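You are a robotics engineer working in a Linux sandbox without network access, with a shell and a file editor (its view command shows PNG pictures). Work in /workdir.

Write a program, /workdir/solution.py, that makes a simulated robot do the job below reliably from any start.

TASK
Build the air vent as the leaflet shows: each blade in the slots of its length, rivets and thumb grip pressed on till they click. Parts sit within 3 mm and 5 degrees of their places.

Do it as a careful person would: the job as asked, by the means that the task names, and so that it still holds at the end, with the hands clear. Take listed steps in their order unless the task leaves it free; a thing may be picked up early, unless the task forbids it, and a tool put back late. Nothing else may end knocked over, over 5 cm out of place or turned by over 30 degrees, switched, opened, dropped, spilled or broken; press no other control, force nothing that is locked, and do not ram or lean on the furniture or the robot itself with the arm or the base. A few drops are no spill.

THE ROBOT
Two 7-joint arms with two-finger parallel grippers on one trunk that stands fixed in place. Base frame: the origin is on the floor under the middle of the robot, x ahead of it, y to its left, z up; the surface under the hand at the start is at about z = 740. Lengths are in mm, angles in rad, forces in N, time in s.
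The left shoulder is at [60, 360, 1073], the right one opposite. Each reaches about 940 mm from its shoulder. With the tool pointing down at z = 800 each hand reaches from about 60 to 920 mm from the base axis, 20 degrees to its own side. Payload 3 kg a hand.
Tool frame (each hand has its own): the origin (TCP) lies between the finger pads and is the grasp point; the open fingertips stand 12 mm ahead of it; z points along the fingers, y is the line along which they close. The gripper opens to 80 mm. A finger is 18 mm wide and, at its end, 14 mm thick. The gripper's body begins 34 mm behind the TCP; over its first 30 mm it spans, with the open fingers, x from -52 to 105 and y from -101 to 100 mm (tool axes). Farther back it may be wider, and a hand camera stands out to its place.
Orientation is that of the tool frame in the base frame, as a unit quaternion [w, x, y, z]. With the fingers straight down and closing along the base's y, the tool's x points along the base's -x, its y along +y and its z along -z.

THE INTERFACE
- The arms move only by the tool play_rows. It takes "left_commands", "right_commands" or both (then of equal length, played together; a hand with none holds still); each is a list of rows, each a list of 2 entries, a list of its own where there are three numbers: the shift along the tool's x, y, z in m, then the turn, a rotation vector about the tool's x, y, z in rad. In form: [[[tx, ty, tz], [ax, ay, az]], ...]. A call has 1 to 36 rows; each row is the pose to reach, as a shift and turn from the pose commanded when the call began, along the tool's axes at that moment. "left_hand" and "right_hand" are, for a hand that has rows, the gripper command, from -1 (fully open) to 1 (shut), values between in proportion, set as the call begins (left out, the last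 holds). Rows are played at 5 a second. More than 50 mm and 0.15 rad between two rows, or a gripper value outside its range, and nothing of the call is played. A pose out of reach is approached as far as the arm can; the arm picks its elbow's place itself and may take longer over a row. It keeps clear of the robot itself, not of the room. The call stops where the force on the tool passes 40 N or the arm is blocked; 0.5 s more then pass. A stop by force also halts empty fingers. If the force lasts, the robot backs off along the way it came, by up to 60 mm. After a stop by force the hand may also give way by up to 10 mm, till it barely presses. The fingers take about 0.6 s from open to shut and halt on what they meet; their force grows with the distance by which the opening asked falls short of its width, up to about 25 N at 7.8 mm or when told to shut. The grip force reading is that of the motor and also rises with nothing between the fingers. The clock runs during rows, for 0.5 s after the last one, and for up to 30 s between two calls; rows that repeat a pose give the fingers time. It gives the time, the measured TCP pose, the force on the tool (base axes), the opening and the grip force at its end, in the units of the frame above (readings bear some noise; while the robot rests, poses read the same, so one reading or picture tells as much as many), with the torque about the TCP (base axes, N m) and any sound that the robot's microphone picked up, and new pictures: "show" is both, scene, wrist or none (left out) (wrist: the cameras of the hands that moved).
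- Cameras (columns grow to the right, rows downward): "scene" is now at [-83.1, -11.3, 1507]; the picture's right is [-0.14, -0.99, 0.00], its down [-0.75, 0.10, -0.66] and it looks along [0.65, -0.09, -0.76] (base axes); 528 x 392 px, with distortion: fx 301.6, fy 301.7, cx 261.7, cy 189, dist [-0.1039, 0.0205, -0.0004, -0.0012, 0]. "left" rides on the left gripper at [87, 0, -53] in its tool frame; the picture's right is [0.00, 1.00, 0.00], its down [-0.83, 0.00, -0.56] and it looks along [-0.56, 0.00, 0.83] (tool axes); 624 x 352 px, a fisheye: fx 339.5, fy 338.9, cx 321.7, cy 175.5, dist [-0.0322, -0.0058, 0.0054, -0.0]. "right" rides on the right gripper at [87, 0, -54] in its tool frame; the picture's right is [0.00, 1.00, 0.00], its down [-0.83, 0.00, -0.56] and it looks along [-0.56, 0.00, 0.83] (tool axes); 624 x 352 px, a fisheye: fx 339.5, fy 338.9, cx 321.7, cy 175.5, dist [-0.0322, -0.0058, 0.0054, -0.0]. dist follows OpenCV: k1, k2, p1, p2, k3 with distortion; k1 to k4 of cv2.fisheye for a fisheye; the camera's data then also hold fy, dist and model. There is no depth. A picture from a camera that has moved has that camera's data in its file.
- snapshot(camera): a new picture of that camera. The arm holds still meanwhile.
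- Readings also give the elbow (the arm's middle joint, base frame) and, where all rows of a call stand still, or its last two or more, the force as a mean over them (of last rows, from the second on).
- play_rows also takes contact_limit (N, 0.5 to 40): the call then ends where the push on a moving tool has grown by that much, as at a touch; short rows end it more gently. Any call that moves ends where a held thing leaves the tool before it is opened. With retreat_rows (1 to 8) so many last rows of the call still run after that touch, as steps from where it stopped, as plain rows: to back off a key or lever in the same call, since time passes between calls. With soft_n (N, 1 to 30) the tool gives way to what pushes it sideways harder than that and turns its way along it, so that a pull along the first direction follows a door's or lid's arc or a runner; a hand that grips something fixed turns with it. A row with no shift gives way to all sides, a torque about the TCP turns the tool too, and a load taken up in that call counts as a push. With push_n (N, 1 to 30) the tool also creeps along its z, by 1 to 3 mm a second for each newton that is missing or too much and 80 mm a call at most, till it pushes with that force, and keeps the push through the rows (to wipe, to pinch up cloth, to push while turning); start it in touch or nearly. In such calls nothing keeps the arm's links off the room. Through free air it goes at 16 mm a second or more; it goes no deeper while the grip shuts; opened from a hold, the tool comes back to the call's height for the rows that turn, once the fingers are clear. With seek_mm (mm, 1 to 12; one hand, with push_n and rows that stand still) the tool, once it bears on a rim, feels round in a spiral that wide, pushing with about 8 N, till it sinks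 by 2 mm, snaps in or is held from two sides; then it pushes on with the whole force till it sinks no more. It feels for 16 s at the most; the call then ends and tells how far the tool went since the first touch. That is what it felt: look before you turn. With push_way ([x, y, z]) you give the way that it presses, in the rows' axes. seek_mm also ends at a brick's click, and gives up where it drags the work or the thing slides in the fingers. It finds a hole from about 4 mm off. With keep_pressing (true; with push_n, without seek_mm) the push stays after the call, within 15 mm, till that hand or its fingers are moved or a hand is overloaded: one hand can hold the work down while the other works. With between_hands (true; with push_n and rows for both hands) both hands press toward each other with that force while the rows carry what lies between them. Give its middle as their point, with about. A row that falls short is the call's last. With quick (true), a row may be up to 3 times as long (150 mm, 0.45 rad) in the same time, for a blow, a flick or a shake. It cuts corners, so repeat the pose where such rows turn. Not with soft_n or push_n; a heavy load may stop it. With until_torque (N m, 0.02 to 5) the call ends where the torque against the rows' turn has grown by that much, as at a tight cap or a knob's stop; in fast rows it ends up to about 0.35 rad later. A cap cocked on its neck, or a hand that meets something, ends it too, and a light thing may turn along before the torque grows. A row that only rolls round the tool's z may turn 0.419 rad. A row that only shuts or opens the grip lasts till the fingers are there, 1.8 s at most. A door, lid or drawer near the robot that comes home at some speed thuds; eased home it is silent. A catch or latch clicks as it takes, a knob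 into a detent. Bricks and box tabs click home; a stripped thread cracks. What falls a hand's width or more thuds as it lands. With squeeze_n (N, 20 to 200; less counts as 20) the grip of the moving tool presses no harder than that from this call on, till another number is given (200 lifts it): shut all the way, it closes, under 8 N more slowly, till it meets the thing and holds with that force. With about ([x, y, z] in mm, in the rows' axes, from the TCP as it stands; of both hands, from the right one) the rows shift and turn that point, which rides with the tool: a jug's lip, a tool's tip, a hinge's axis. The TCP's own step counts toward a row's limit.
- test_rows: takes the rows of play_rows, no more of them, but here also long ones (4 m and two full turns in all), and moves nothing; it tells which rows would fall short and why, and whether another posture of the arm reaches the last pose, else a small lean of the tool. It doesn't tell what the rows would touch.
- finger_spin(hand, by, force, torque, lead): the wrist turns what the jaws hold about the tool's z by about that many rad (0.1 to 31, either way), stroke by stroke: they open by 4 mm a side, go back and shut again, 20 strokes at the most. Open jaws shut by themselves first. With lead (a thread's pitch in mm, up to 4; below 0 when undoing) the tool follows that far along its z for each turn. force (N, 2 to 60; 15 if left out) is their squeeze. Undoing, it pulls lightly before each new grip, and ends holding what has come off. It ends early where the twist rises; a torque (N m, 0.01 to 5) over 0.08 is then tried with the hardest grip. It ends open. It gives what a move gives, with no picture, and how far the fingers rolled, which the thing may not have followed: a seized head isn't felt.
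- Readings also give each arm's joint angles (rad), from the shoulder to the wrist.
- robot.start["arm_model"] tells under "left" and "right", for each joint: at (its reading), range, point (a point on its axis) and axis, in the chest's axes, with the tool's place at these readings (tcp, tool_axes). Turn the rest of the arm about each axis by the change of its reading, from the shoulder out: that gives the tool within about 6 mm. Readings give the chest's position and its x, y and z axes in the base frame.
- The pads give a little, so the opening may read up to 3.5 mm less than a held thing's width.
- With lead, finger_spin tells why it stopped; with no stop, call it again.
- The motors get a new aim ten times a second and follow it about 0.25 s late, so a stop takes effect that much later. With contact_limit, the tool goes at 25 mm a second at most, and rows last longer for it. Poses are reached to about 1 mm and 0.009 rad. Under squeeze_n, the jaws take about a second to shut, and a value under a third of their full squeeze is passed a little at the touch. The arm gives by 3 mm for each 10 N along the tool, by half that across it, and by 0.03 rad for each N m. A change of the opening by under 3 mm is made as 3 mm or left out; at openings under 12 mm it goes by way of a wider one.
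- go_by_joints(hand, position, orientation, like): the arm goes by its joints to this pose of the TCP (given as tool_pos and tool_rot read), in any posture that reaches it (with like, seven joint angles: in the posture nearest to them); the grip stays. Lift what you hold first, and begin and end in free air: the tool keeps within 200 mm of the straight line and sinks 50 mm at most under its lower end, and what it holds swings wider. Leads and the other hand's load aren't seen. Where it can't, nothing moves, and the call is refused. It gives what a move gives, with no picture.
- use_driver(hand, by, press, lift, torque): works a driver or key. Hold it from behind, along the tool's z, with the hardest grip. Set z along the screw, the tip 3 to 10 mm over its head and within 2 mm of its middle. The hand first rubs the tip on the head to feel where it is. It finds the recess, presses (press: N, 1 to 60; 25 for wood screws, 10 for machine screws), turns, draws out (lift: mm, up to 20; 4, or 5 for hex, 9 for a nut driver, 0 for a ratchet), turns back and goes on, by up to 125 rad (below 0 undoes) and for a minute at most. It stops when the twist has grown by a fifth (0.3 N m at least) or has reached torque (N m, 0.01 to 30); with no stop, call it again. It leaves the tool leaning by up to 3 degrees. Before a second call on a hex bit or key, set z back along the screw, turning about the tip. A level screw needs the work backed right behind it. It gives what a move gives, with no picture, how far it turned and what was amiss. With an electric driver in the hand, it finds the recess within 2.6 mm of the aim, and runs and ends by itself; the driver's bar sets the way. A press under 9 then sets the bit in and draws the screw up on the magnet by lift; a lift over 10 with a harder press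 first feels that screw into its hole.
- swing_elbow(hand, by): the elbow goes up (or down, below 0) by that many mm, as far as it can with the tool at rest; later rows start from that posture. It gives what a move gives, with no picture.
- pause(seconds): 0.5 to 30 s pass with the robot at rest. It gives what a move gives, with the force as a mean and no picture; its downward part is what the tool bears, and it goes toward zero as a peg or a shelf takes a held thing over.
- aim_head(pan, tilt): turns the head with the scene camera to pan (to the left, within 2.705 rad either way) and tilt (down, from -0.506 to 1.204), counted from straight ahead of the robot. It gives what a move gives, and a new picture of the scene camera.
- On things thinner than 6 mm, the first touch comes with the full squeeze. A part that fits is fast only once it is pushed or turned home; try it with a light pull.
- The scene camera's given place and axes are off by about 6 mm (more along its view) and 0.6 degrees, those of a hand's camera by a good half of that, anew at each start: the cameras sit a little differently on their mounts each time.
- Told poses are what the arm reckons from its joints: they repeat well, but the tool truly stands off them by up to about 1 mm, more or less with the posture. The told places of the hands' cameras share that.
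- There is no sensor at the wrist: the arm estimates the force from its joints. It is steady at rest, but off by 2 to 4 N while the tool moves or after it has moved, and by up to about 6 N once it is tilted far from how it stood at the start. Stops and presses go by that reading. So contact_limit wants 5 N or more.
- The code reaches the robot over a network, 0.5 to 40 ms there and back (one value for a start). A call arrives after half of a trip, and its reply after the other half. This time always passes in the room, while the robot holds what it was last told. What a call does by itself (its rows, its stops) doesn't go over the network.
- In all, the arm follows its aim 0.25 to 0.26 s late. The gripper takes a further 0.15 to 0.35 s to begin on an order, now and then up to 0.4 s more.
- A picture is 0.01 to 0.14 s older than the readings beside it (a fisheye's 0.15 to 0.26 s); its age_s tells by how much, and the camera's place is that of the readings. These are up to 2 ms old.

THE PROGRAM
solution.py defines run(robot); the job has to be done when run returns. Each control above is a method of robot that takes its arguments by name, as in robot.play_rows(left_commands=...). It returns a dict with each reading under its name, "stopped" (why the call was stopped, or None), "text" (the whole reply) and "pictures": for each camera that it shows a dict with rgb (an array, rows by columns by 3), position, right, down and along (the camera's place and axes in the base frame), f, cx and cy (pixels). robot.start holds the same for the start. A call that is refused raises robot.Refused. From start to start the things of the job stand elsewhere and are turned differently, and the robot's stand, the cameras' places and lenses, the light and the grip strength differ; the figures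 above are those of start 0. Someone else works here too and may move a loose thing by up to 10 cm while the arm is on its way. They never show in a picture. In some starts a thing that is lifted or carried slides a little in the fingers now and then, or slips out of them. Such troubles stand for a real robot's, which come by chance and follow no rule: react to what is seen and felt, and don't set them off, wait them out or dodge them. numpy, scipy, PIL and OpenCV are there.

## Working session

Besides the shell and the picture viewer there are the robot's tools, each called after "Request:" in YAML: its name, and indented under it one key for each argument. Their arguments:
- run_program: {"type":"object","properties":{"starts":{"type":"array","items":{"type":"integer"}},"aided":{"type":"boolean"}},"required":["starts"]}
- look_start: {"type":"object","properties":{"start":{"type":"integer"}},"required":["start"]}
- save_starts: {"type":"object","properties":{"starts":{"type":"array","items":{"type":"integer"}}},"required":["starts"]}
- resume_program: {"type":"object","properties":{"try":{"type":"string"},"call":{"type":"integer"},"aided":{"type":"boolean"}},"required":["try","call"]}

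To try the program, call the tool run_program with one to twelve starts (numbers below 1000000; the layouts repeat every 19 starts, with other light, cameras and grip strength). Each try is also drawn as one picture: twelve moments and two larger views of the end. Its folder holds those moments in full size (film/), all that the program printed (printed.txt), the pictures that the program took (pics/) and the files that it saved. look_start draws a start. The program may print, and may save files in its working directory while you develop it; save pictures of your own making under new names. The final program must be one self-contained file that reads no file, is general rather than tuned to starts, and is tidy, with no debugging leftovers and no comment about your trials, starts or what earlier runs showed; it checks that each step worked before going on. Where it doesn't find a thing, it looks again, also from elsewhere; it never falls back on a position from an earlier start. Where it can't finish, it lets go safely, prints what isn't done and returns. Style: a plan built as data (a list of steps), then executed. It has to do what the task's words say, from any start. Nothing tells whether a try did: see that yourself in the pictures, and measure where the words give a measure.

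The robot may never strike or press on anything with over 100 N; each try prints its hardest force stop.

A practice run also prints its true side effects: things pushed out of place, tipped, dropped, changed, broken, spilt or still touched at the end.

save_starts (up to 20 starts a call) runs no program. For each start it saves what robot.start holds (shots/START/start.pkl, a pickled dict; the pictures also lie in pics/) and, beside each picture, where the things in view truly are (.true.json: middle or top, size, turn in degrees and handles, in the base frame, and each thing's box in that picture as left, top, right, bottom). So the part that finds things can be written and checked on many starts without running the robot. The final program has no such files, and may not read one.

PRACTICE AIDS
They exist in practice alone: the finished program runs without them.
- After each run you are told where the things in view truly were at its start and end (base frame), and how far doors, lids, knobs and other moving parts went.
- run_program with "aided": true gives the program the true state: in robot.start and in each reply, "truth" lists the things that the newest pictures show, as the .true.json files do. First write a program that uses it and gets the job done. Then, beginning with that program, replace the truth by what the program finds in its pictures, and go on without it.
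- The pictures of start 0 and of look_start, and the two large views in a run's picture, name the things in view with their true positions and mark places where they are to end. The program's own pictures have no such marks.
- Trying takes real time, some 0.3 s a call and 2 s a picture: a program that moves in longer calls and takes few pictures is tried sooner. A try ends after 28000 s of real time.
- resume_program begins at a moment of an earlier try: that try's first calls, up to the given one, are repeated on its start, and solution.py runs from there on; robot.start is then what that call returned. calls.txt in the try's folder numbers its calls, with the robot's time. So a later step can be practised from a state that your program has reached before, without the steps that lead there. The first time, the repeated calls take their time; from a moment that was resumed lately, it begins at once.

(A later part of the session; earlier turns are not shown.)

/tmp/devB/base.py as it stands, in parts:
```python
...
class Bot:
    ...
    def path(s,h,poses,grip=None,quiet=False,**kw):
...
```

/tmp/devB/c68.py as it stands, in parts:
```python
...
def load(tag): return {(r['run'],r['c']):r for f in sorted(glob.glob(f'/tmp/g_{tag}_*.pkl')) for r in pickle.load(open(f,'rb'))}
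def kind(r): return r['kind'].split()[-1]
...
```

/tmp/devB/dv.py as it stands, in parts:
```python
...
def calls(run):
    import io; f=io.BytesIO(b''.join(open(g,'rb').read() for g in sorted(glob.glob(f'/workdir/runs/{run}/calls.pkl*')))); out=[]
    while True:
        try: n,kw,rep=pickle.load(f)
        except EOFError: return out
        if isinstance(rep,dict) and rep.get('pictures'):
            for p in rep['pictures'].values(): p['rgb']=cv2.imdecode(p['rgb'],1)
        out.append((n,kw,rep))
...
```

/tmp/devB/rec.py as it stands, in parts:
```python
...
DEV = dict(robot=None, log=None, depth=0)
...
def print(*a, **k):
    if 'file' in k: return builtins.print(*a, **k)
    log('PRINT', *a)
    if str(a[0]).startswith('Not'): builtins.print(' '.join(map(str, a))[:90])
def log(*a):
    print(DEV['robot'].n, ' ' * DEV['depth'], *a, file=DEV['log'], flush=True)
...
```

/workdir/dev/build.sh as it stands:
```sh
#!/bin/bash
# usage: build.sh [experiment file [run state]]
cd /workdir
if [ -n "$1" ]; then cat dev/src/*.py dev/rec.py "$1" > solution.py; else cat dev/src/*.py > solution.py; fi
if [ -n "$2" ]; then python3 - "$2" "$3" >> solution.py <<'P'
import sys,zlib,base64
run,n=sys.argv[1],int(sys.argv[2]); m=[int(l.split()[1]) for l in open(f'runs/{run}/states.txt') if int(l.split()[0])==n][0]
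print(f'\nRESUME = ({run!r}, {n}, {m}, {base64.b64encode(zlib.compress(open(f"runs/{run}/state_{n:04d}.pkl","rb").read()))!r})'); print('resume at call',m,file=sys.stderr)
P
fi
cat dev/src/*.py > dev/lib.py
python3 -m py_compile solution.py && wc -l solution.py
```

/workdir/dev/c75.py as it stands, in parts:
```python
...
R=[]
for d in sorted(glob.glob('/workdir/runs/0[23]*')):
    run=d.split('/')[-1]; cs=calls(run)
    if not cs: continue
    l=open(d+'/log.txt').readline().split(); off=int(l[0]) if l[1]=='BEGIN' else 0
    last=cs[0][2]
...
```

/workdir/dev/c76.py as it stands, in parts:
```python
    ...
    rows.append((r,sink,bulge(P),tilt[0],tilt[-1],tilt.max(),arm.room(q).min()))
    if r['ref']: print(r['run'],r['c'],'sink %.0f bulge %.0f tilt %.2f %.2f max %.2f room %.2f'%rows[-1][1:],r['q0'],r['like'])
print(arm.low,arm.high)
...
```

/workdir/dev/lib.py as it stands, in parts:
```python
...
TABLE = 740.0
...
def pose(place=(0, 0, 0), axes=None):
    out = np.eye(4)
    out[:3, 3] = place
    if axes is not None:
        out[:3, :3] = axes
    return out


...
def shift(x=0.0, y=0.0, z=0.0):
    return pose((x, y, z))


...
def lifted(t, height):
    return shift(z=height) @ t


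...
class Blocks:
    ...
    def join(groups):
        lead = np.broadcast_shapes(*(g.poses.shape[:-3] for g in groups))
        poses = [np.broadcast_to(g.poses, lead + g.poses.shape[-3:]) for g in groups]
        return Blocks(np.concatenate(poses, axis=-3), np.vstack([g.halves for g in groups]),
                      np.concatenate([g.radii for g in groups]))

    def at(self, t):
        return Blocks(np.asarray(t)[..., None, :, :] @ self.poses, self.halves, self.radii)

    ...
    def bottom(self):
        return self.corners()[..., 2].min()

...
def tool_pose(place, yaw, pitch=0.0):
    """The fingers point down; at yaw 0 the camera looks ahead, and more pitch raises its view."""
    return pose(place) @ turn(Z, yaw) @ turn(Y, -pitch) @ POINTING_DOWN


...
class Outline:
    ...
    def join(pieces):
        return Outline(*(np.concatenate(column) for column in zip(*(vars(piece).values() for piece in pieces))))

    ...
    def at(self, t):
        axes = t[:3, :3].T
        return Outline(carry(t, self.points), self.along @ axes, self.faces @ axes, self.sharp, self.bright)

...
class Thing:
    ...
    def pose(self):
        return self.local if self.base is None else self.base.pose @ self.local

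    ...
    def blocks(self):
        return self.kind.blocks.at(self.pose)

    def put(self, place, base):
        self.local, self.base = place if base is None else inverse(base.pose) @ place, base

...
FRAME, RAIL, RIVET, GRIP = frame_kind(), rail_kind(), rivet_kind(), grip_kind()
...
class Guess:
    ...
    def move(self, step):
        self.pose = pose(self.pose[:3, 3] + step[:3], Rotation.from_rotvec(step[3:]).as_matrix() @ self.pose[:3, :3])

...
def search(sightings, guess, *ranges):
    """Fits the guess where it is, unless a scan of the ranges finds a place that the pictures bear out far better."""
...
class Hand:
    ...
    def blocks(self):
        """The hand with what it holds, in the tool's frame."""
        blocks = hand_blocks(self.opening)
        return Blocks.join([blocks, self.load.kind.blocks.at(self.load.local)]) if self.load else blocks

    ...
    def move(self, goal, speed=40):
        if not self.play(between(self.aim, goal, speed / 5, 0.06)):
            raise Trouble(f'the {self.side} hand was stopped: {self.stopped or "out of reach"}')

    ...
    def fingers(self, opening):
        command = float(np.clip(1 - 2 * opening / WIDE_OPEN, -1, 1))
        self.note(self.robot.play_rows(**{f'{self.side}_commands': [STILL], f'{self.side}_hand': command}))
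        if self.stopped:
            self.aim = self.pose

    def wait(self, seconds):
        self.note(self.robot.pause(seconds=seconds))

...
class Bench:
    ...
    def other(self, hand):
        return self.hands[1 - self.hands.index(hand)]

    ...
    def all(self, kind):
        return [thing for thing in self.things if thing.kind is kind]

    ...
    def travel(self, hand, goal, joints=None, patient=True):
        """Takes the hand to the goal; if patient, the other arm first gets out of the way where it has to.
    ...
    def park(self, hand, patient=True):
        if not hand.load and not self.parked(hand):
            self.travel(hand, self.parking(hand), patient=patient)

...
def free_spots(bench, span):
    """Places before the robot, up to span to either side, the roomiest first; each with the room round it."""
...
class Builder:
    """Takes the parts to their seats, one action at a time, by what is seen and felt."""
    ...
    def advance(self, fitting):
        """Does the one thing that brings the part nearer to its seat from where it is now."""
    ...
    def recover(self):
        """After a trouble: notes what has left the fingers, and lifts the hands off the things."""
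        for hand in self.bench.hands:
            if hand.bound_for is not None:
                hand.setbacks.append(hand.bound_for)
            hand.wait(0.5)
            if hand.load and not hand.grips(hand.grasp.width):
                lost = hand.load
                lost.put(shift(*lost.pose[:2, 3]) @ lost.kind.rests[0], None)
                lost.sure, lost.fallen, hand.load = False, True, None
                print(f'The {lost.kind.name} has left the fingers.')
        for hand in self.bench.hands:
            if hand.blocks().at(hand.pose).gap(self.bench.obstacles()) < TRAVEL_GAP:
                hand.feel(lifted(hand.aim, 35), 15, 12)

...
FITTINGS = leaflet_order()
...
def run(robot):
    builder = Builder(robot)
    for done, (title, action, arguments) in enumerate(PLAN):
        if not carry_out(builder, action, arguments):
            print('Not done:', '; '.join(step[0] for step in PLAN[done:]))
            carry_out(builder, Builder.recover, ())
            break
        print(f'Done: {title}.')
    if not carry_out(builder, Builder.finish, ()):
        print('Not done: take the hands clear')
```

View /workdir/pics/a.png

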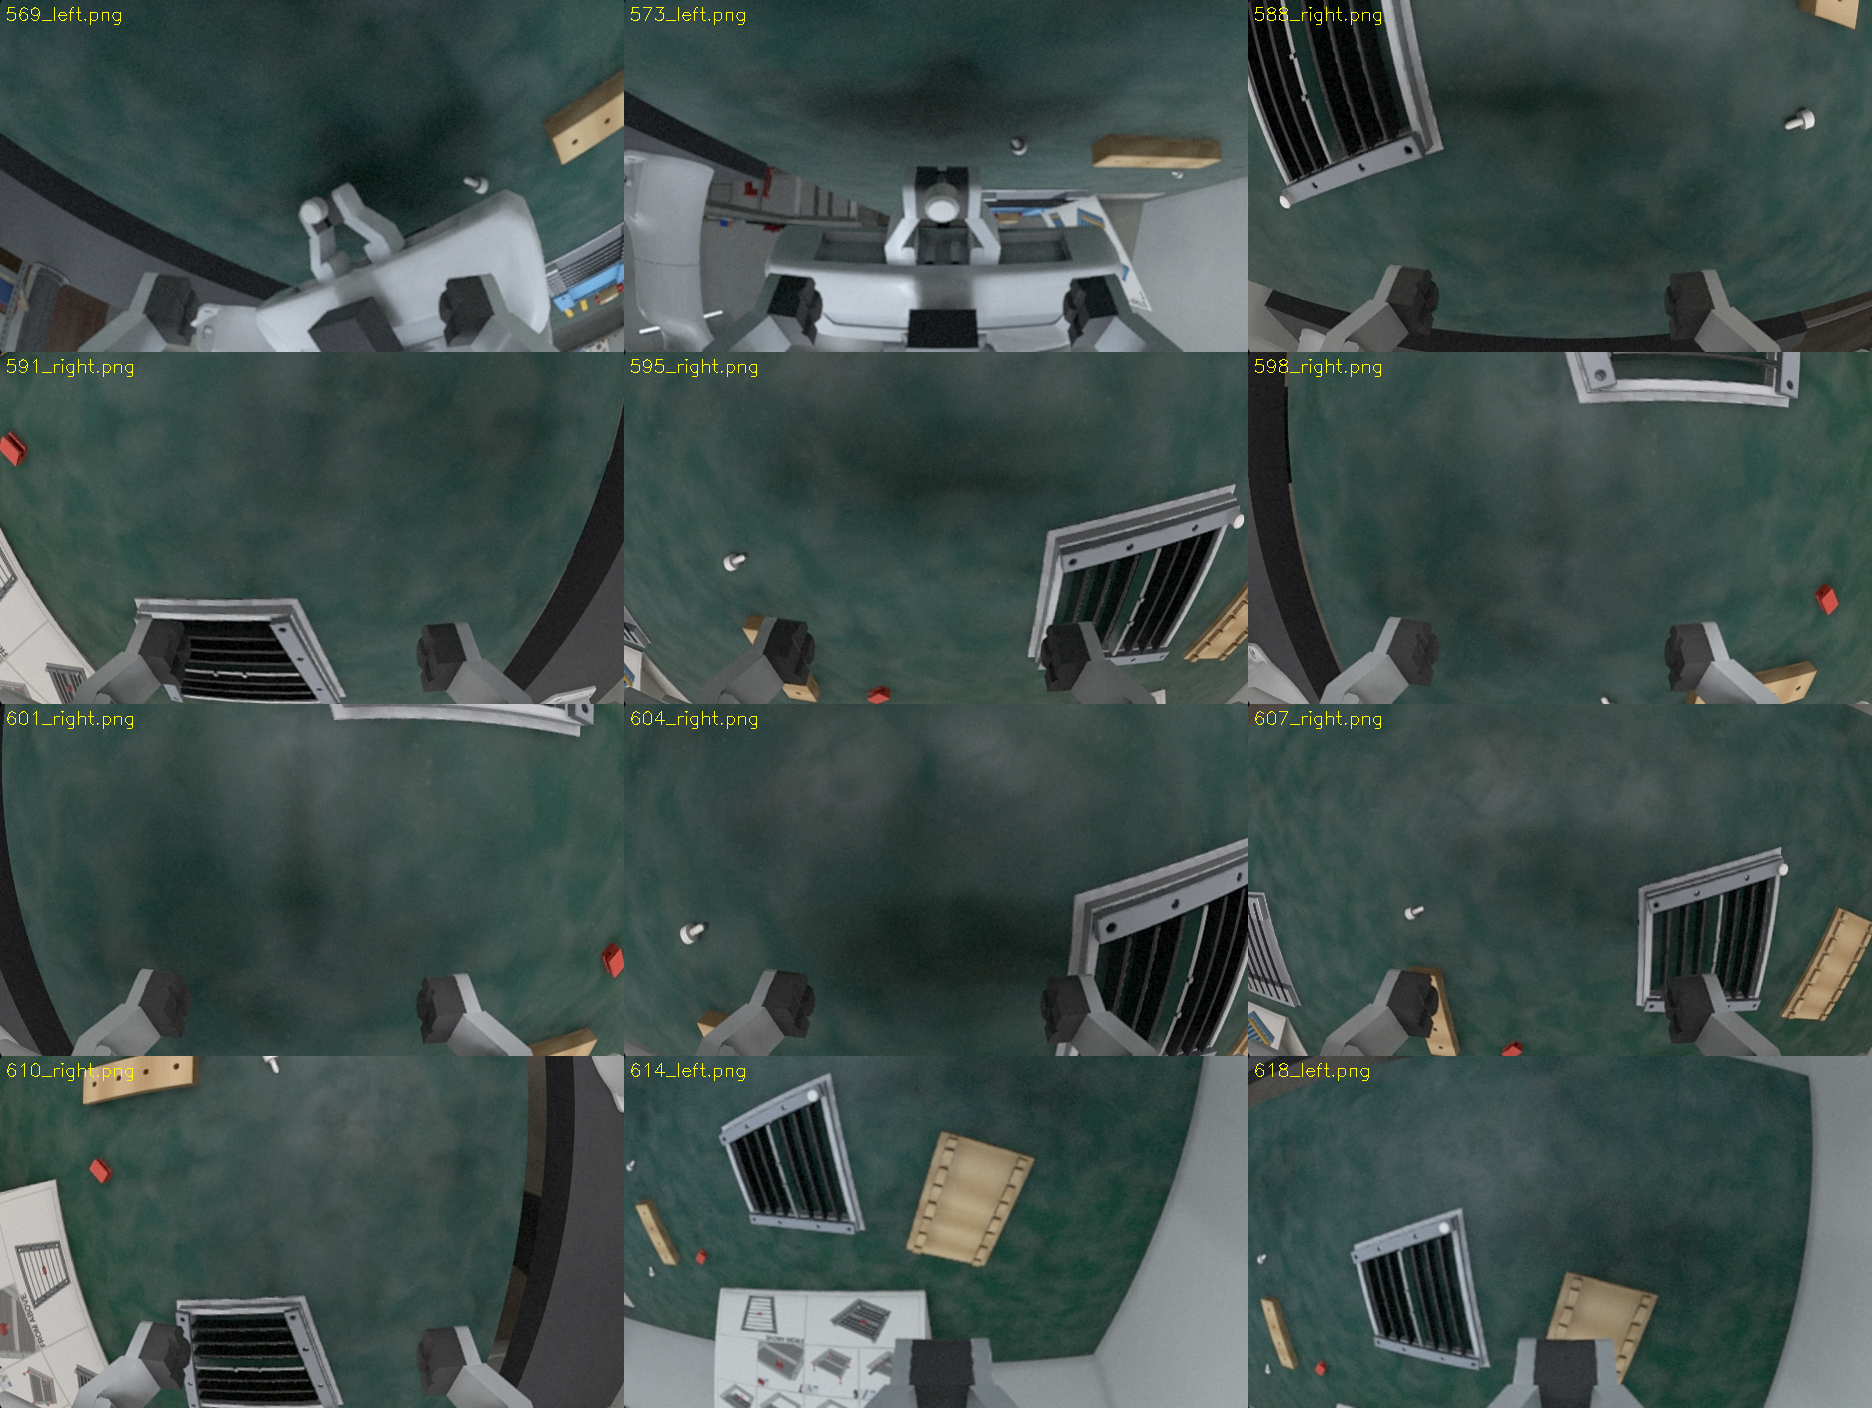

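```bash
cd /workdir && cat > solution.py <<'E'
def run(robot):
    def tell(rep):
        t = rep.get('truth')
        print(rep.get('heard'), [x for x in (t if isinstance(t, list) else [t]) if 'rivet' in str(x) and 'stand' not in str(x)])
    s = robot.start
    print({k: s[k] for k in s if k in ('left_tool_pos', 'left_tool_rot', 'left_width', 'right_tool_pos', 'right_width', 'stopped', 'heard', 'time_s')})
    tell(robot.snapshot(camera='left')); tell(robot.snapshot(camera='right'))
    tell(robot.snapshot(camera='scene'))
    r = robot.pause(seconds=0.5); print(r['left_width'], r.get('heard'))
    tell(robot.snapshot(camera='left')); tell(robot.snapshot(camera='right'))
    r = robot.pause(seconds=3); print(r['left_width'], r.get('heard'))
    tell(robot.snapshot(camera='left')); tell(robot.snapshot(camera='right')); tell(robot.snapshot(camera='scene'))
E
```

```text
(no output)
```

Request:
resume_program:
  try: "037_start221"
  call: 529
  aided: true

```text
start 221: the program ran to its end; ended at 1008 s after 10 calls; force stops 0; side effects: none; picture: runs/038_start221/film.png
truly, at the start (base frame, mm): vent frame middle [563.0, 69.0, 750.0], turned 4.0 degrees; black vent blade middle [653.0, 309.0, 758.0], turned -106.0 degrees; black vent blade middle [578.0, 331.0, 758.0], turned -106.0 degrees; black vent blade middle [703.0, 295.0, 758.0], turned -106.0 degrees; silver vent blade middle [628.0, 317.0, 760.0], turned -106.0 degrees; black vent blade middle [553.0, 338.0, 758.0], turned -106.0 degrees; black vent blade middle [678.0, 302.0, 758.0], turned -106.0 degrees; black vent blade middle [603.0, 324.0, 758.0], turned -106.0 degrees; keeper rail middle [602.0, -98.0, 744.0], turned -77.0 degrees; keeper rail middle [727.0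, -11.0, 744.0], turned -177.0 degrees; push rivet middle [519.0, -266.0, 746.0], turned 113.0 degrees; push rivet middle [555.0, -220.0, 746.0], turned 178.0 degrees; push rivet middle [765.0, -143.0, 746.0], turned -94.0 degrees; push rivet middle [781.0, -385.0, 746.0], turned 154.0 degrees; red thumb grip middle [727.0, -169.0, 746.0], turned 135.0 degrees; rivet stand middle [670.0, -270.0, 750.0], turned -90.0 degrees
truly, at the end (base frame, mm): vent frame middle [563.0, 77.0, 750.0], turned 4.0 degrees; black vent blade middle [568.0, 17.0, 752.0], turned -176.0 degrees; black vent blade middle [566.0, 37.0, 752.0], turned -176.0 degrees; black vent blade middle [565.0, 57.0, 752.0], turned -176.0 degrees; silver vent blade middle [563.0, 77.0, 754.0], turned -176.0 degrees; black vent blade middle [561.0, 96.0, 752.0], turned -176.0 degrees; black vent blade middle [560.0, 116.0, 752.0], turned -176.0 degrees; black vent blade middle [559.0, 136.0, 752.0], turned 4.0 degrees; keeper rail middle [482.0, 70.0, 759.0], turned 16.0 degrees; keeper rail middle [644.0, 82.0, 759.0], turned 173.0 degrees; push rivet middle [519.0, -266.0, 746.0], turned 113.0 degrees; push rivet middle [462.0, 143.0, 761.0], turned -34.0 degrees; push rivet middle [781.0, -385.0, 746.0], turned 154.0 degrees; red thumb grip middle [727.0, -169.0, 746.0], turned 135.0 degrees; rivet stand middle [670.0, -270.0, 750.0], turned -90.0 degrees; leaflet middle [900.0, 50.0, 873.0], turned -87.0 degrees
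4.0], 'yaw': 113.0, 'tilt': 90, 'foot_top_z': [740.0, 753.0]}, {'name': 'push rivet', 'centre': [478.0, -105.0, 730.0], 'size': [13.0, 13.0, 24.0], 'yaw': -105.0, 'tilt': 0, 'foot_top_z': [718.0, 742.0]}, {'name': 'push rivet', 'centre': [462.0, 143.0, 761.0], 'size': [13.0, 13.0, 24.0], 'yaw': -34.0, 'tilt': 0, 'foot_top_z': [748.0, 773.0]}, {'name': 'push rivet', 'centre': [781.0, -385.0, 746.0], 'size': [13.0, 13.0, 24.0], 'yaw': 154.0, 'tilt': 90, 'foot_top_z': [740.0, 753.0]}]
None [{'name': 'push rivet', 'centre': [519.0, -266.0, 746.0], 'size': [13.0, 13.0, 24.0], 'yaw': 113.0, 'tilt': 90, 'foot_top_z': [740.0, 753.0]}, {'name': 'push rivet', 'centre': [478.0, -105.0, 730.0], 'size': [13.0, 13.0, 24.0], 'yaw': -105.0, 'tilt': 0, 'foot_top_z': [718.0, 742.0]}, {'name': 'push rivet', 'centre': [462.0, 143.0, 761.0], 'size': [13.0, 13.0, 24.0], 'yaw': -34.0, 'tilt': 0, 'foot_top_z': [748.0, 773.0]}, {'name': 'push rivet', 'centre': [781.0, -385.0, 746.0], 'size': [13.0, 13.0, 24.0], 'yaw': 154.0, 'tilt': 90, 'foot_top_z': [740.0, 753.0]}]
0.0 None
None [{'name': 'push rivet', 'centre': [519.0, -266.0, 746.0], 'size': [13.0, 13.0, 24.0], 'yaw': 113.0, 'tilt': 90, 'foot_top_z': [740.0, 753.0]}, {'name': 'push rivet', 'centre': [470.0, -107.0, 718.0], 'size': [13.0, 13.0, 24.0], 'yaw': -105.0, 'tilt': 5, 'foot_top_z': [705.0, 731.0]}, {'name': 'push rivet', 'centre': [462.0, 143.0, 761.0], 'size': [13.0, 13.0, 24.0], 'yaw': -34.0, 'tilt': 0, 'foot_top_z': [748.0, 773.0]}, {'name': 'push rivet', 'centre': [781.0, -385.0, 746.0], 'size': [13.0, 13.0, 24.0], 'yaw': 154.0, 'tilt': 90, 'foot_top_z': [740.0, 753.0]}]
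None [{'name': 'push rivet', 'centre': [519.0, -266.0, 746.0], 'size': [13.0, 13.0, 24.0], 'yaw': 113.0, 'tilt': 90, 'foot_top_z': [740.0, 753.0]}, {'name': 'push rivet', 'centre': [462.0, 143.0, 761.0], 'size': [13.0, 13.0, 24.0], 'yaw': -34.0, 'tilt': 0, 'foot_top_z': [748.0, 773.0]}, {'name': 'push rivet', 'centre': [781.0, -385.0, 746.0], 'size': [13.0, 13.0, 24.0], 'yaw': 154.0, 'tilt': 90, 'foot_top_z': [740.0, 753.0]}]
None [{'name': 'push rivet', 'centre': [519.0, -266.0, 746.0], 'size': [13.0, 13.0, 24.0], 'yaw': 113.0, 'tilt': 90, 'foot_top_z': [740.0, 753.0]}, {'name': 'push rivet', 'centre': [462.0, 143.0, 761.0], 'size': [13.0, 13.0, 24.0], 'yaw': -34.0, 'tilt': 0, 'foot_top_z': [748.0, 773.0]}, {'name': 'push rivet', 'centre': [781.0, -385.0, 746.0], 'size': [13.0, 13.0, 24.0], 'yaw': 154.0, 'tilt': 90, 'foot_top_z': [740.0, 753.0]}]
```

```bash
cd /workdir && cp dev/final_037.py solution.py; ls runs/038*/pics
```

```text
583_left.json
583_left.png
584_right.json
584_right.png
585_scene.json
585_scene.png
587_left.json
587_left.png
588_right.json
588_right.png
590_left.json
590_left.png
591_right.json
591_right.png
592_scene.json
592_scene.png
```

```bash
cd /workdir && head -1 runs/038_start221/printed.txt | cut -c1-330; cd dev; cat > c77.py <<'E'
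from dv import *
import io,re
def calls(run):
    f=io.BytesIO(b''.join(open(g,'rb').read() for g in sorted(glob.glob(f'/workdir/runs/{run}/calls.pkl*')))); out=[]
    while True:
        try: out.append(pickle.load(f))
        except EOFError: return out
for d in sorted(glob.glob('/workdir/runs/0[23]*')):
    if not os.path.exists(d+'/log.txt'): continue
    L=open(d+'/log.txt').read().split('\n'); ev=[(i,l) for i,l in enumerate(L) if 'has left the fingers' in l]
    if not ev: continue
    run=d.split('/')[-1]; cs=calls(run); l=L[0].split(); off=int(l[0]) if l[1]=='BEGIN' else 0
    for i,l in ev:
        c=int(l.split()[0]); what=l.split('The ')[1].split(' has')[0]
        k=next((k for k in range(c-off,max(c-off-5,0),-1) if isinstance(cs[k][2],dict) and 'left the tool' in (cs[k][2].get('stopped') or '')),None)
        if k is None: continue
        rep=cs[k][2]; h='left' if '(left' in rep['stopped'] else 'right'; w,x,y,z=rep[h+'_tool_rot']; R=Rotation.from_quat([x,y,z,w]).as_matrix()
        j=next((j for j in range(k,0,-1) if cs[j][1].get(h+'_hand')==1.0),0)
        nxt=next((m for m in L[i:] if re.search('(spot|rummage) True '+what,m)),'')
        print(run,k+off,what[:10],h[0],np.round(rep[h+'_tool_pos']),'tilt %.2f'%np.arccos(-R[2,2]),'w',cs[j][2][h+'_width'],re.sub(r'.*@(\([^)]*\)).*',r'\1',nxt),'FAIL'*any('Not done' in m for m in L))
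E
python3 c77.py
```

```text
{'stopped': 'stopped (left hand): the held thing left the tool; the commanded pose is now the measured one', 'time_s': 1003.2, 'left_tool_pos': [480.3, -91.7, 827.2], 'left_tool_rot': [0.145, 0.717, 0.663, -0.16], 'left_width': 0.0, 'right_tool_pos': [460.1, -180.8, 837.1], 'right_width': 17.6}Traceback (most recent call last):
  File "/workdir/dev/c77.py", line 15, in <module>
    k=next((k for k in range(c-off,max(c-off-5,0),-1) if isinstance(cs[k][2],dict) and 'left the tool' in (cs[k][2].get('stopped') or '')),None)
  File "/workdir/dev/c77.py", line 15, in <genexpr>
    k=next((k for k in range(c-off,max(c-off-5,0),-1) if isinstance(cs[k][2],dict) and 'left the tool' in (cs[k][2].get('stopped') or '')),None)
                                                                    ~~^^^
IndexError: list index out of range
```

```bash
cd /workdir/dev; sed -i 's/k=next((k for k in range(c-off,max(c-off-5,0),-1) if /k=next((k for k in range(c-off,max(c-off-5,0),-1) if k<len(cs) and /' c77.py; python3 c77.py
```

```text
027_start137 624 rivet l [ 360. -200.  787.] tilt 0.20 w 11.8 (359.4,-200.3,746.5 -59.0) 
027_start138 332 black 145  l [479. 167. 778.] tilt 0.16 w 18.9 (477.6,212.9,753.7 93.2) 
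028_start156 571 rivet r [ 796. -302.  799.] tilt 0.03 w 3.8 (799.6,-296.1,745.0 94.0) 
028_start163 95 black 177  l [539. 288. 795.] tilt 0.00 w 2.8 (538.3,268.6,756.6 -91.1) 
028_start163 714 rivet r [ 610. -200.  840.] tilt 0.78 w 3.8 (599.6,-176.9,745.1 51.6) 
031_start176 538 rivet l [400. -65. 811.] tilt 0.65 w 3.6 (397.5,-124.3,746.5 121.0) 
036_start210 459 rivet r [652. -26. 798.] tilt 0.21 w 3.5 (644.9,-15.1,746.6 113.4) 
036_start219 396 rivet r [460. -50. 805.] tilt 0.78 w 3.8 (458.1,-33.5,746.3 177.1) 
036_start220 355 keeper rai l [ 391. -276.  778.] tilt 0.00 w 14.9 (389.1,-277.1,745.2 -77.1) 
```

```bash
cd /workdir && cat > dev/e10.py <<'E'

def drop(self, hold, fitting):
    bench, hand, part = self.bench, hold.hand, hold.hand.load
    spot = free_spots(bench, 150)[0][0]
    tilt, h = DEV['rng'].choice([0, 0, 0.2, 0.4, 0.6, 0.78]), DEV['rng'].uniform(15, 75)
    tool = tool_pose((*spot, 0), -np.pi / 2 if hand.side == 'left' else np.pi / 2, tilt)
    tool = lifted(tool, TABLE + h - part.kind.blocks.at(tool @ part.local).bottom())
    bench.park(bench.other(hand))
    bench.travel(hand, lifted(tool, 25)); hand.move(tool)
    hand.load = None; part.put(shift(*spot) @ RIVET.rests[0], None); part.sure = False
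    hand.fingers(80); hand.wait(2)
    T = [t for c in ('scene', bench.other(hand).side, hand.side) for t in self.robot.snapshot(camera=c)['truth'] if t['name'] == 'push rivet']
    T = [t for t in T if all(np.linalg.norm(o.pose[:2, 3] - t['centre'][:2]) > 20 for o in bench.all(RIVET) if o is not part)]
    t = min(T, key=lambda t: np.linalg.norm(spot - t['centre'][:2]), default=None)
    log('DROP tilt', tilt, 'h', round(h), t and (t['centre'][2], t['tilt'], round(np.linalg.norm(spot - t['centre'][:2]))))
    DEV['count'] += 1
    if not t or t['centre'][2] < 743: bench.things.remove(part)
    else: part.put(shift(*t['centre'][:2]) @ RIVET.rests[0], None)
    hand.move(lifted(hand.aim, 30))
Builder.insert = drop
def once(builder):
    DEV.setdefault('rng', np.random.default_rng(int(1000 * abs(builder.robot.start['left_tool_pos'][0])))); DEV['count'] = 0
    while not DEV['count'] and builder.bench.all(RIVET): builder.advance(FITTINGS[9])
PLAN = [PLAN[0], *[('drop', once, ())] * 24]
E
dev/build.sh dev/e10.py
```

```text
2608 solution.py
```

Request:
run_program:
  starts: [0,1,5,7,15]
  aided: true

```text
start 0: the program ran to its end; ended at 627 s after 307 calls; force stops 0; side effects: none; picture: runs/039_start0/film.png
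truly, at the start (base frame, mm): vent frame middle [598.0, -62.0, 750.0], turned -80.0 degrees; black vent blade middle [530.0, 190.0, 758.0], turned -112.0 degrees; black vent blade middle [458.0, 219.0, 758.0], turned -112.0 degrees; black vent blade middle [579.0, 170.0, 758.0], turned -112.0 degrees; silver vent blade middle [506.0, 199.0, 760.0], turned -112.0 degrees; black vent blade middle [434.0, 229.0, 758.0], turned -112.0 degrees; black vent blade middle [555.0, 180.0, 758.0], turned -112.0 degrees; black vent blade middle [482.0, 209.0, 758.0], turned -112.0 degrees; keeper rail middle [324.0, -350.0, 744.0], turned 171.0 degrees; keeper rail middle [578.0, -278.0, 744.0], turned 126.0 degrees; push rivet middle [781.0, -373.0, 746.0], turned 31.0 degrees; push rivet middle [506.0, -379.0, 746.0], turned 79.0 degrees; push rivet middle [722.0, -284.0, 746.0], turned -70.0 degrees; push rivet middle [427.0, -264.0, 746.0], turned -108.0 degrees; red thumb grip middle [407.0, -90.0, 746.0], turned 100.0 degrees; blade rack middle [506.0, 199.0, 748.0], turned -112.0 degrees
truly, at the end (base frame, mm):

start 1: the program ran to its end; ended at 1258 s after 647 calls; force stops 0; side effects: none; picture: runs/039_start1/film.png
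truly, at the start (base frame, mm): vent frame middle [494.0, 15.0, 750.0], turned -1.0 degrees; black vent blade middle [570.0, 246.0, 758.0], turned -102.0 degrees; black vent blade middle [494.0, 263.0, 758.0], turned -102.0 degrees; black vent blade middle [621.0, 235.0, 758.0], turned -102.0 degrees; silver vent blade middle [545.0, 252.0, 760.0], turned -102.0 degrees; black vent blade middle [469.0, 268.0, 758.0], turned -102.0 degrees; black vent blade middle [596.0, 240.0, 758.0], turned -102.0 degrees; black vent blade middle [519.0, 257.0, 758.0], turned -102.0 degrees; keeper rail middle [572.0, -134.0, 744.0], turned -113.0 degrees; keeper rail middle [537.0, -249.0, 744.0], turned -104.0 degrees; push rivet middle [468.0, -376.0, 746.0], turned -122.0 degrees; push rivet middle [699.0, 17.0, 746.0], turned -139.0 degrees; push rivet middle [689.0, -147.0, 746.0], turned 100.0 degrees; push rivet middle [431.0, -164.0, 746.0], turned -22.0 degrees; red thumb grip middle [680.0, -216.0, 746.0], turned -60.0 degrees; rivet stand middle [620.0, -320.0, 750.0], turned -90.0 degrees
truly, at the end (base frame, mm):

start 5: the program ran to its end; ended at 1579 s after 795 calls; force stops 0; side effects: none; picture: runs/039_start5/film.png
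truly, at the start (base frame, mm): vent frame middle [580.0, 20.0, 750.0], turned -90.0 degrees; black vent blade middle [503.0, 292.0, 758.0], turned -86.0 degrees; black vent blade middle [425.0, 287.0, 758.0], turned -86.0 degrees; black vent blade middle [555.0, 296.0, 758.0], turned -86.0 degrees; silver vent blade middle [477.0, 290.0, 760.0], turned -86.0 degrees; black vent blade middle [399.0, 285.0, 758.0], turned -86.0 degrees; black vent blade middle [529.0, 294.0, 758.0], turned -86.0 degrees; black vent blade middle [451.0, 289.0, 758.0], turned -86.0 degrees; keeper rail middle [372.0, -48.0, 744.0], turned -114.0 degrees; keeper rail middle [561.0, -166.0, 744.0], turned 81.0 degrees; push rivet middle [639.0, -232.0, 746.0], turned 169.0 degrees; push rivet middle [707.0, 35.0, 746.0], turned 151.0 degrees; push rivet middle [416.0, -227.0, 746.0], turned -86.0 degrees; push rivet middle [748.0, -237.0, 746.0], turned 44.0 degrees; red thumb grip middle [469.0, -237.0, 746.0], turned 8.0 degrees; rivet stand middle [620.0, -270.0, 750.0], turned -90.0 degrees
truly, at the end (base frame, mm): vent frame middle [580.0, 20.0, 750.0], turned -90.0 degrees; black vent blade middle [503.0, 292.0, 758.0], turned -86.0 degrees; black vent blade middle [425.0, 287.0, 758.0], turned -86.0 degrees; black vent blade middle [555.0, 296.0, 758.0], turned -86.0 degrees; silver vent blade middle [477.0, 290.0, 760.0], turned -86.0 degrees; black vent blade middle [399.0, 285.0, 758.0], turned -86.0 degrees; black vent blade middle [529.0, 294.0, 758.0], turned -86.0 degrees; black vent blade middle [451.0, 289.0, 758.0], turned -86.0 degrees; keeper rail middle [372.0, -48.0, 744.0], turned -114.0 degrees; keeper rail middle [561.0, -166.0, 744.0], turned 81.0 degrees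; push rivet middle [387.0, 117.0, 752.0], turned -161.0 degrees; push rivet middle [425.0, 142.0, 752.0], turned -144.0 degrees; red thumb grip middle [469.0, -237.0, 746.0], turned 8.0 degrees

start 7: the program ran to its end; ended at 805 s after 399 calls; force stops 0; side effects: none; picture: runs/039_start7/film.png
truly, at the start (base frame, mm): vent frame middle [461.0, -16.0, 750.0], turned 169.0 degrees; black vent blade middle [611.0, 217.0, 758.0], turned -117.0 degrees; black vent blade middle [541.0, 252.0, 758.0], turned -117.0 degrees; black vent blade middle [657.0, 194.0, 758.0], turned -117.0 degrees; silver vent blade middle [587.0, 229.0, 760.0], turned -117.0 degrees; black vent blade middle [518.0, 264.0, 758.0], turned -117.0 degrees; black vent blade middle [634.0, 205.0, 758.0], turned -117.0 degrees; black vent blade middle [564.0, 240.0, 758.0], turned -117.0 degrees; keeper rail middle [379.0, -172.0, 744.0], turned -88.0 degrees; keeper rail middle [328.0, -338.0, 744.0], turned 46.0 degrees; push rivet middle [636.0, -109.0, 746.0], turned 124.0 degrees; push rivet middle [504.0, -189.0, 746.0], turned -8.0 degrees; push rivet middle [515.0, -242.0, 746.0], turned -65.0 degrees; push rivet middle [769.0, -337.0, 746.0], turned 11.0 degrees; red thumb grip middle [610.0, -476.0, 746.0], turned -127.0 degrees; rivet stand middle [620.0, -370.0, 750.0], turned -90.0 degrees
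truly, at the end (base frame, mm):

start 15: the program ran to its end; ended at 2373 s after 1134 calls; force stops 0; side effects: none; picture: runs/039_start15/film.png
truly, at the start (base frame, mm): vent frame middle [497.0, 53.0, 750.0], turned 162.0 degrees; black vent blade middle [582.0, 285.0, 758.0], turned -89.0 degrees; black vent blade middle [504.0, 284.0, 758.0], turned -89.0 degrees; black vent blade middle [634.0, 286.0, 758.0], turned -89.0 degrees; silver vent blade middle [556.0, 285.0, 760.0], turned -89.0 degrees; black vent blade middle [478.0, 283.0, 758.0], turned -89.0 degrees; black vent blade middle [608.0, 286.0, 758.0], turned -89.0 degrees; black vent blade middle [530.0, 284.0, 758.0], turned -89.0 degrees; keeper rail middle [374.0, -107.0, 744.0], turned 88.0 degrees; keeper rail middle [700.0, 23.0, 744.0], turned 33.0 degrees; push rivet middle [659.0, -202.0, 746.0], turned -1.0 degrees; push rivet middle [653.0, -336.0, 746.0], turned -143.0 degrees; push rivet middle [588.0, -204.0, 746.0], turned 145.0 degrees; push rivet middle [583.0, -130.0, 746.0], turned 125.0 degrees; red thumb grip middle [516.0, -130.0, 746.0], turned 7.0 degrees; rivet stand middle [670.0, -270.0, 750.0], turned -90.0 degrees
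truly, at the end (base frame, mm):
```

```bash
cd /workdir && cp dev/final_037.py solution.py; grep -h DROP runs/039*/log.txt | sed 's/.*DROP tilt //' | sort -k1,1n -k3,3n | tr -d '(),' | awk '{printf "%s h%s:%s/%s/%s; ", ($1!=p?"\nT"$1:""), $3,$4,$5,$6; p=$1}'
```

```text
 h15:752.0/180/33;  h17:752.0/0/0;  h21:752.0/1/1;  h23:752.0/1/0;  h26:747.0/90/30;  h26:752.0/180/32;  h28:752.0/0/1;  h33:747.0/90/9;  h34:752.0/180/8;  h37:747.0/90/59;  h42:752.0/1/1;  h43:747.0/90/7;  h46:747.0/90/12;  h48:None//;  h53:None//;  h54:747.0/90/21;  h62:747.0/90/23;  h62:752.0/0/0;  h63:718.0/5/6;  h68:752.0/0/2;  h73:752.0/180/34; 
T0.2 h18:None//;  h21:None//;  h29:None//;  h35:None//;  h37:747.0/90/11;  h45:747.0/90/18;  h45:747.0/90/7;  h49:747.0/90/12;  h50:752.0/180/28;  h51:747.0/90/13;  h51:752.0/180/10;  h52:747.0/90/50;  h65:747.0/90/9;  h70:752.0/135/16; 
T0.4 h41:None//;  h47:747.0/90/9;  h52:747.0/90/20;  h53:None//;  h59:None//;  h65:None//; 
T0.6 h16:752.0/180/20;  h16:None//;  h19:752.0/180/33;  h19:None//;  h20:747.0/90/2;  h22:747.0/90/4;  h23:747.0/90/0;  h32:747.0/90/23;  h34:747.0/90/19;  h36:None//;  h43:None//;  h45:747.0/90/26;  h48:747.0/90/10;  h56:747.0/90/6;  h65:747.0/90/38; 
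T0.78 h20:752.0/180/11;  h20:752.0/180/14;  h25:752.0/180/16;  h28:None//;  h36:752.0/180/2;  h50:747.0/90/14;  h52:None//;  h54:None//;  h55:747.0/90/12;  h60:None//;  h64:747.0/90/45;  h74:752.0/180/30; 
```

```bash
cd /workdir && md5sum solution.py dev/final_037.py && wc -l solution.py && python3 -c "import ast;ast.parse(open('solution.py').read());print('ok')" && grep -n -i -E "open\(|truth|debug|pickle|imwrite|\.save\(" solution.py | head
```

```text
59f0efa6c4fc826847e7131b595fa2b7  solution.py
59f0efa6c4fc826847e7131b595fa2b7  dev/final_037.py
2469 solution.py
ok
```

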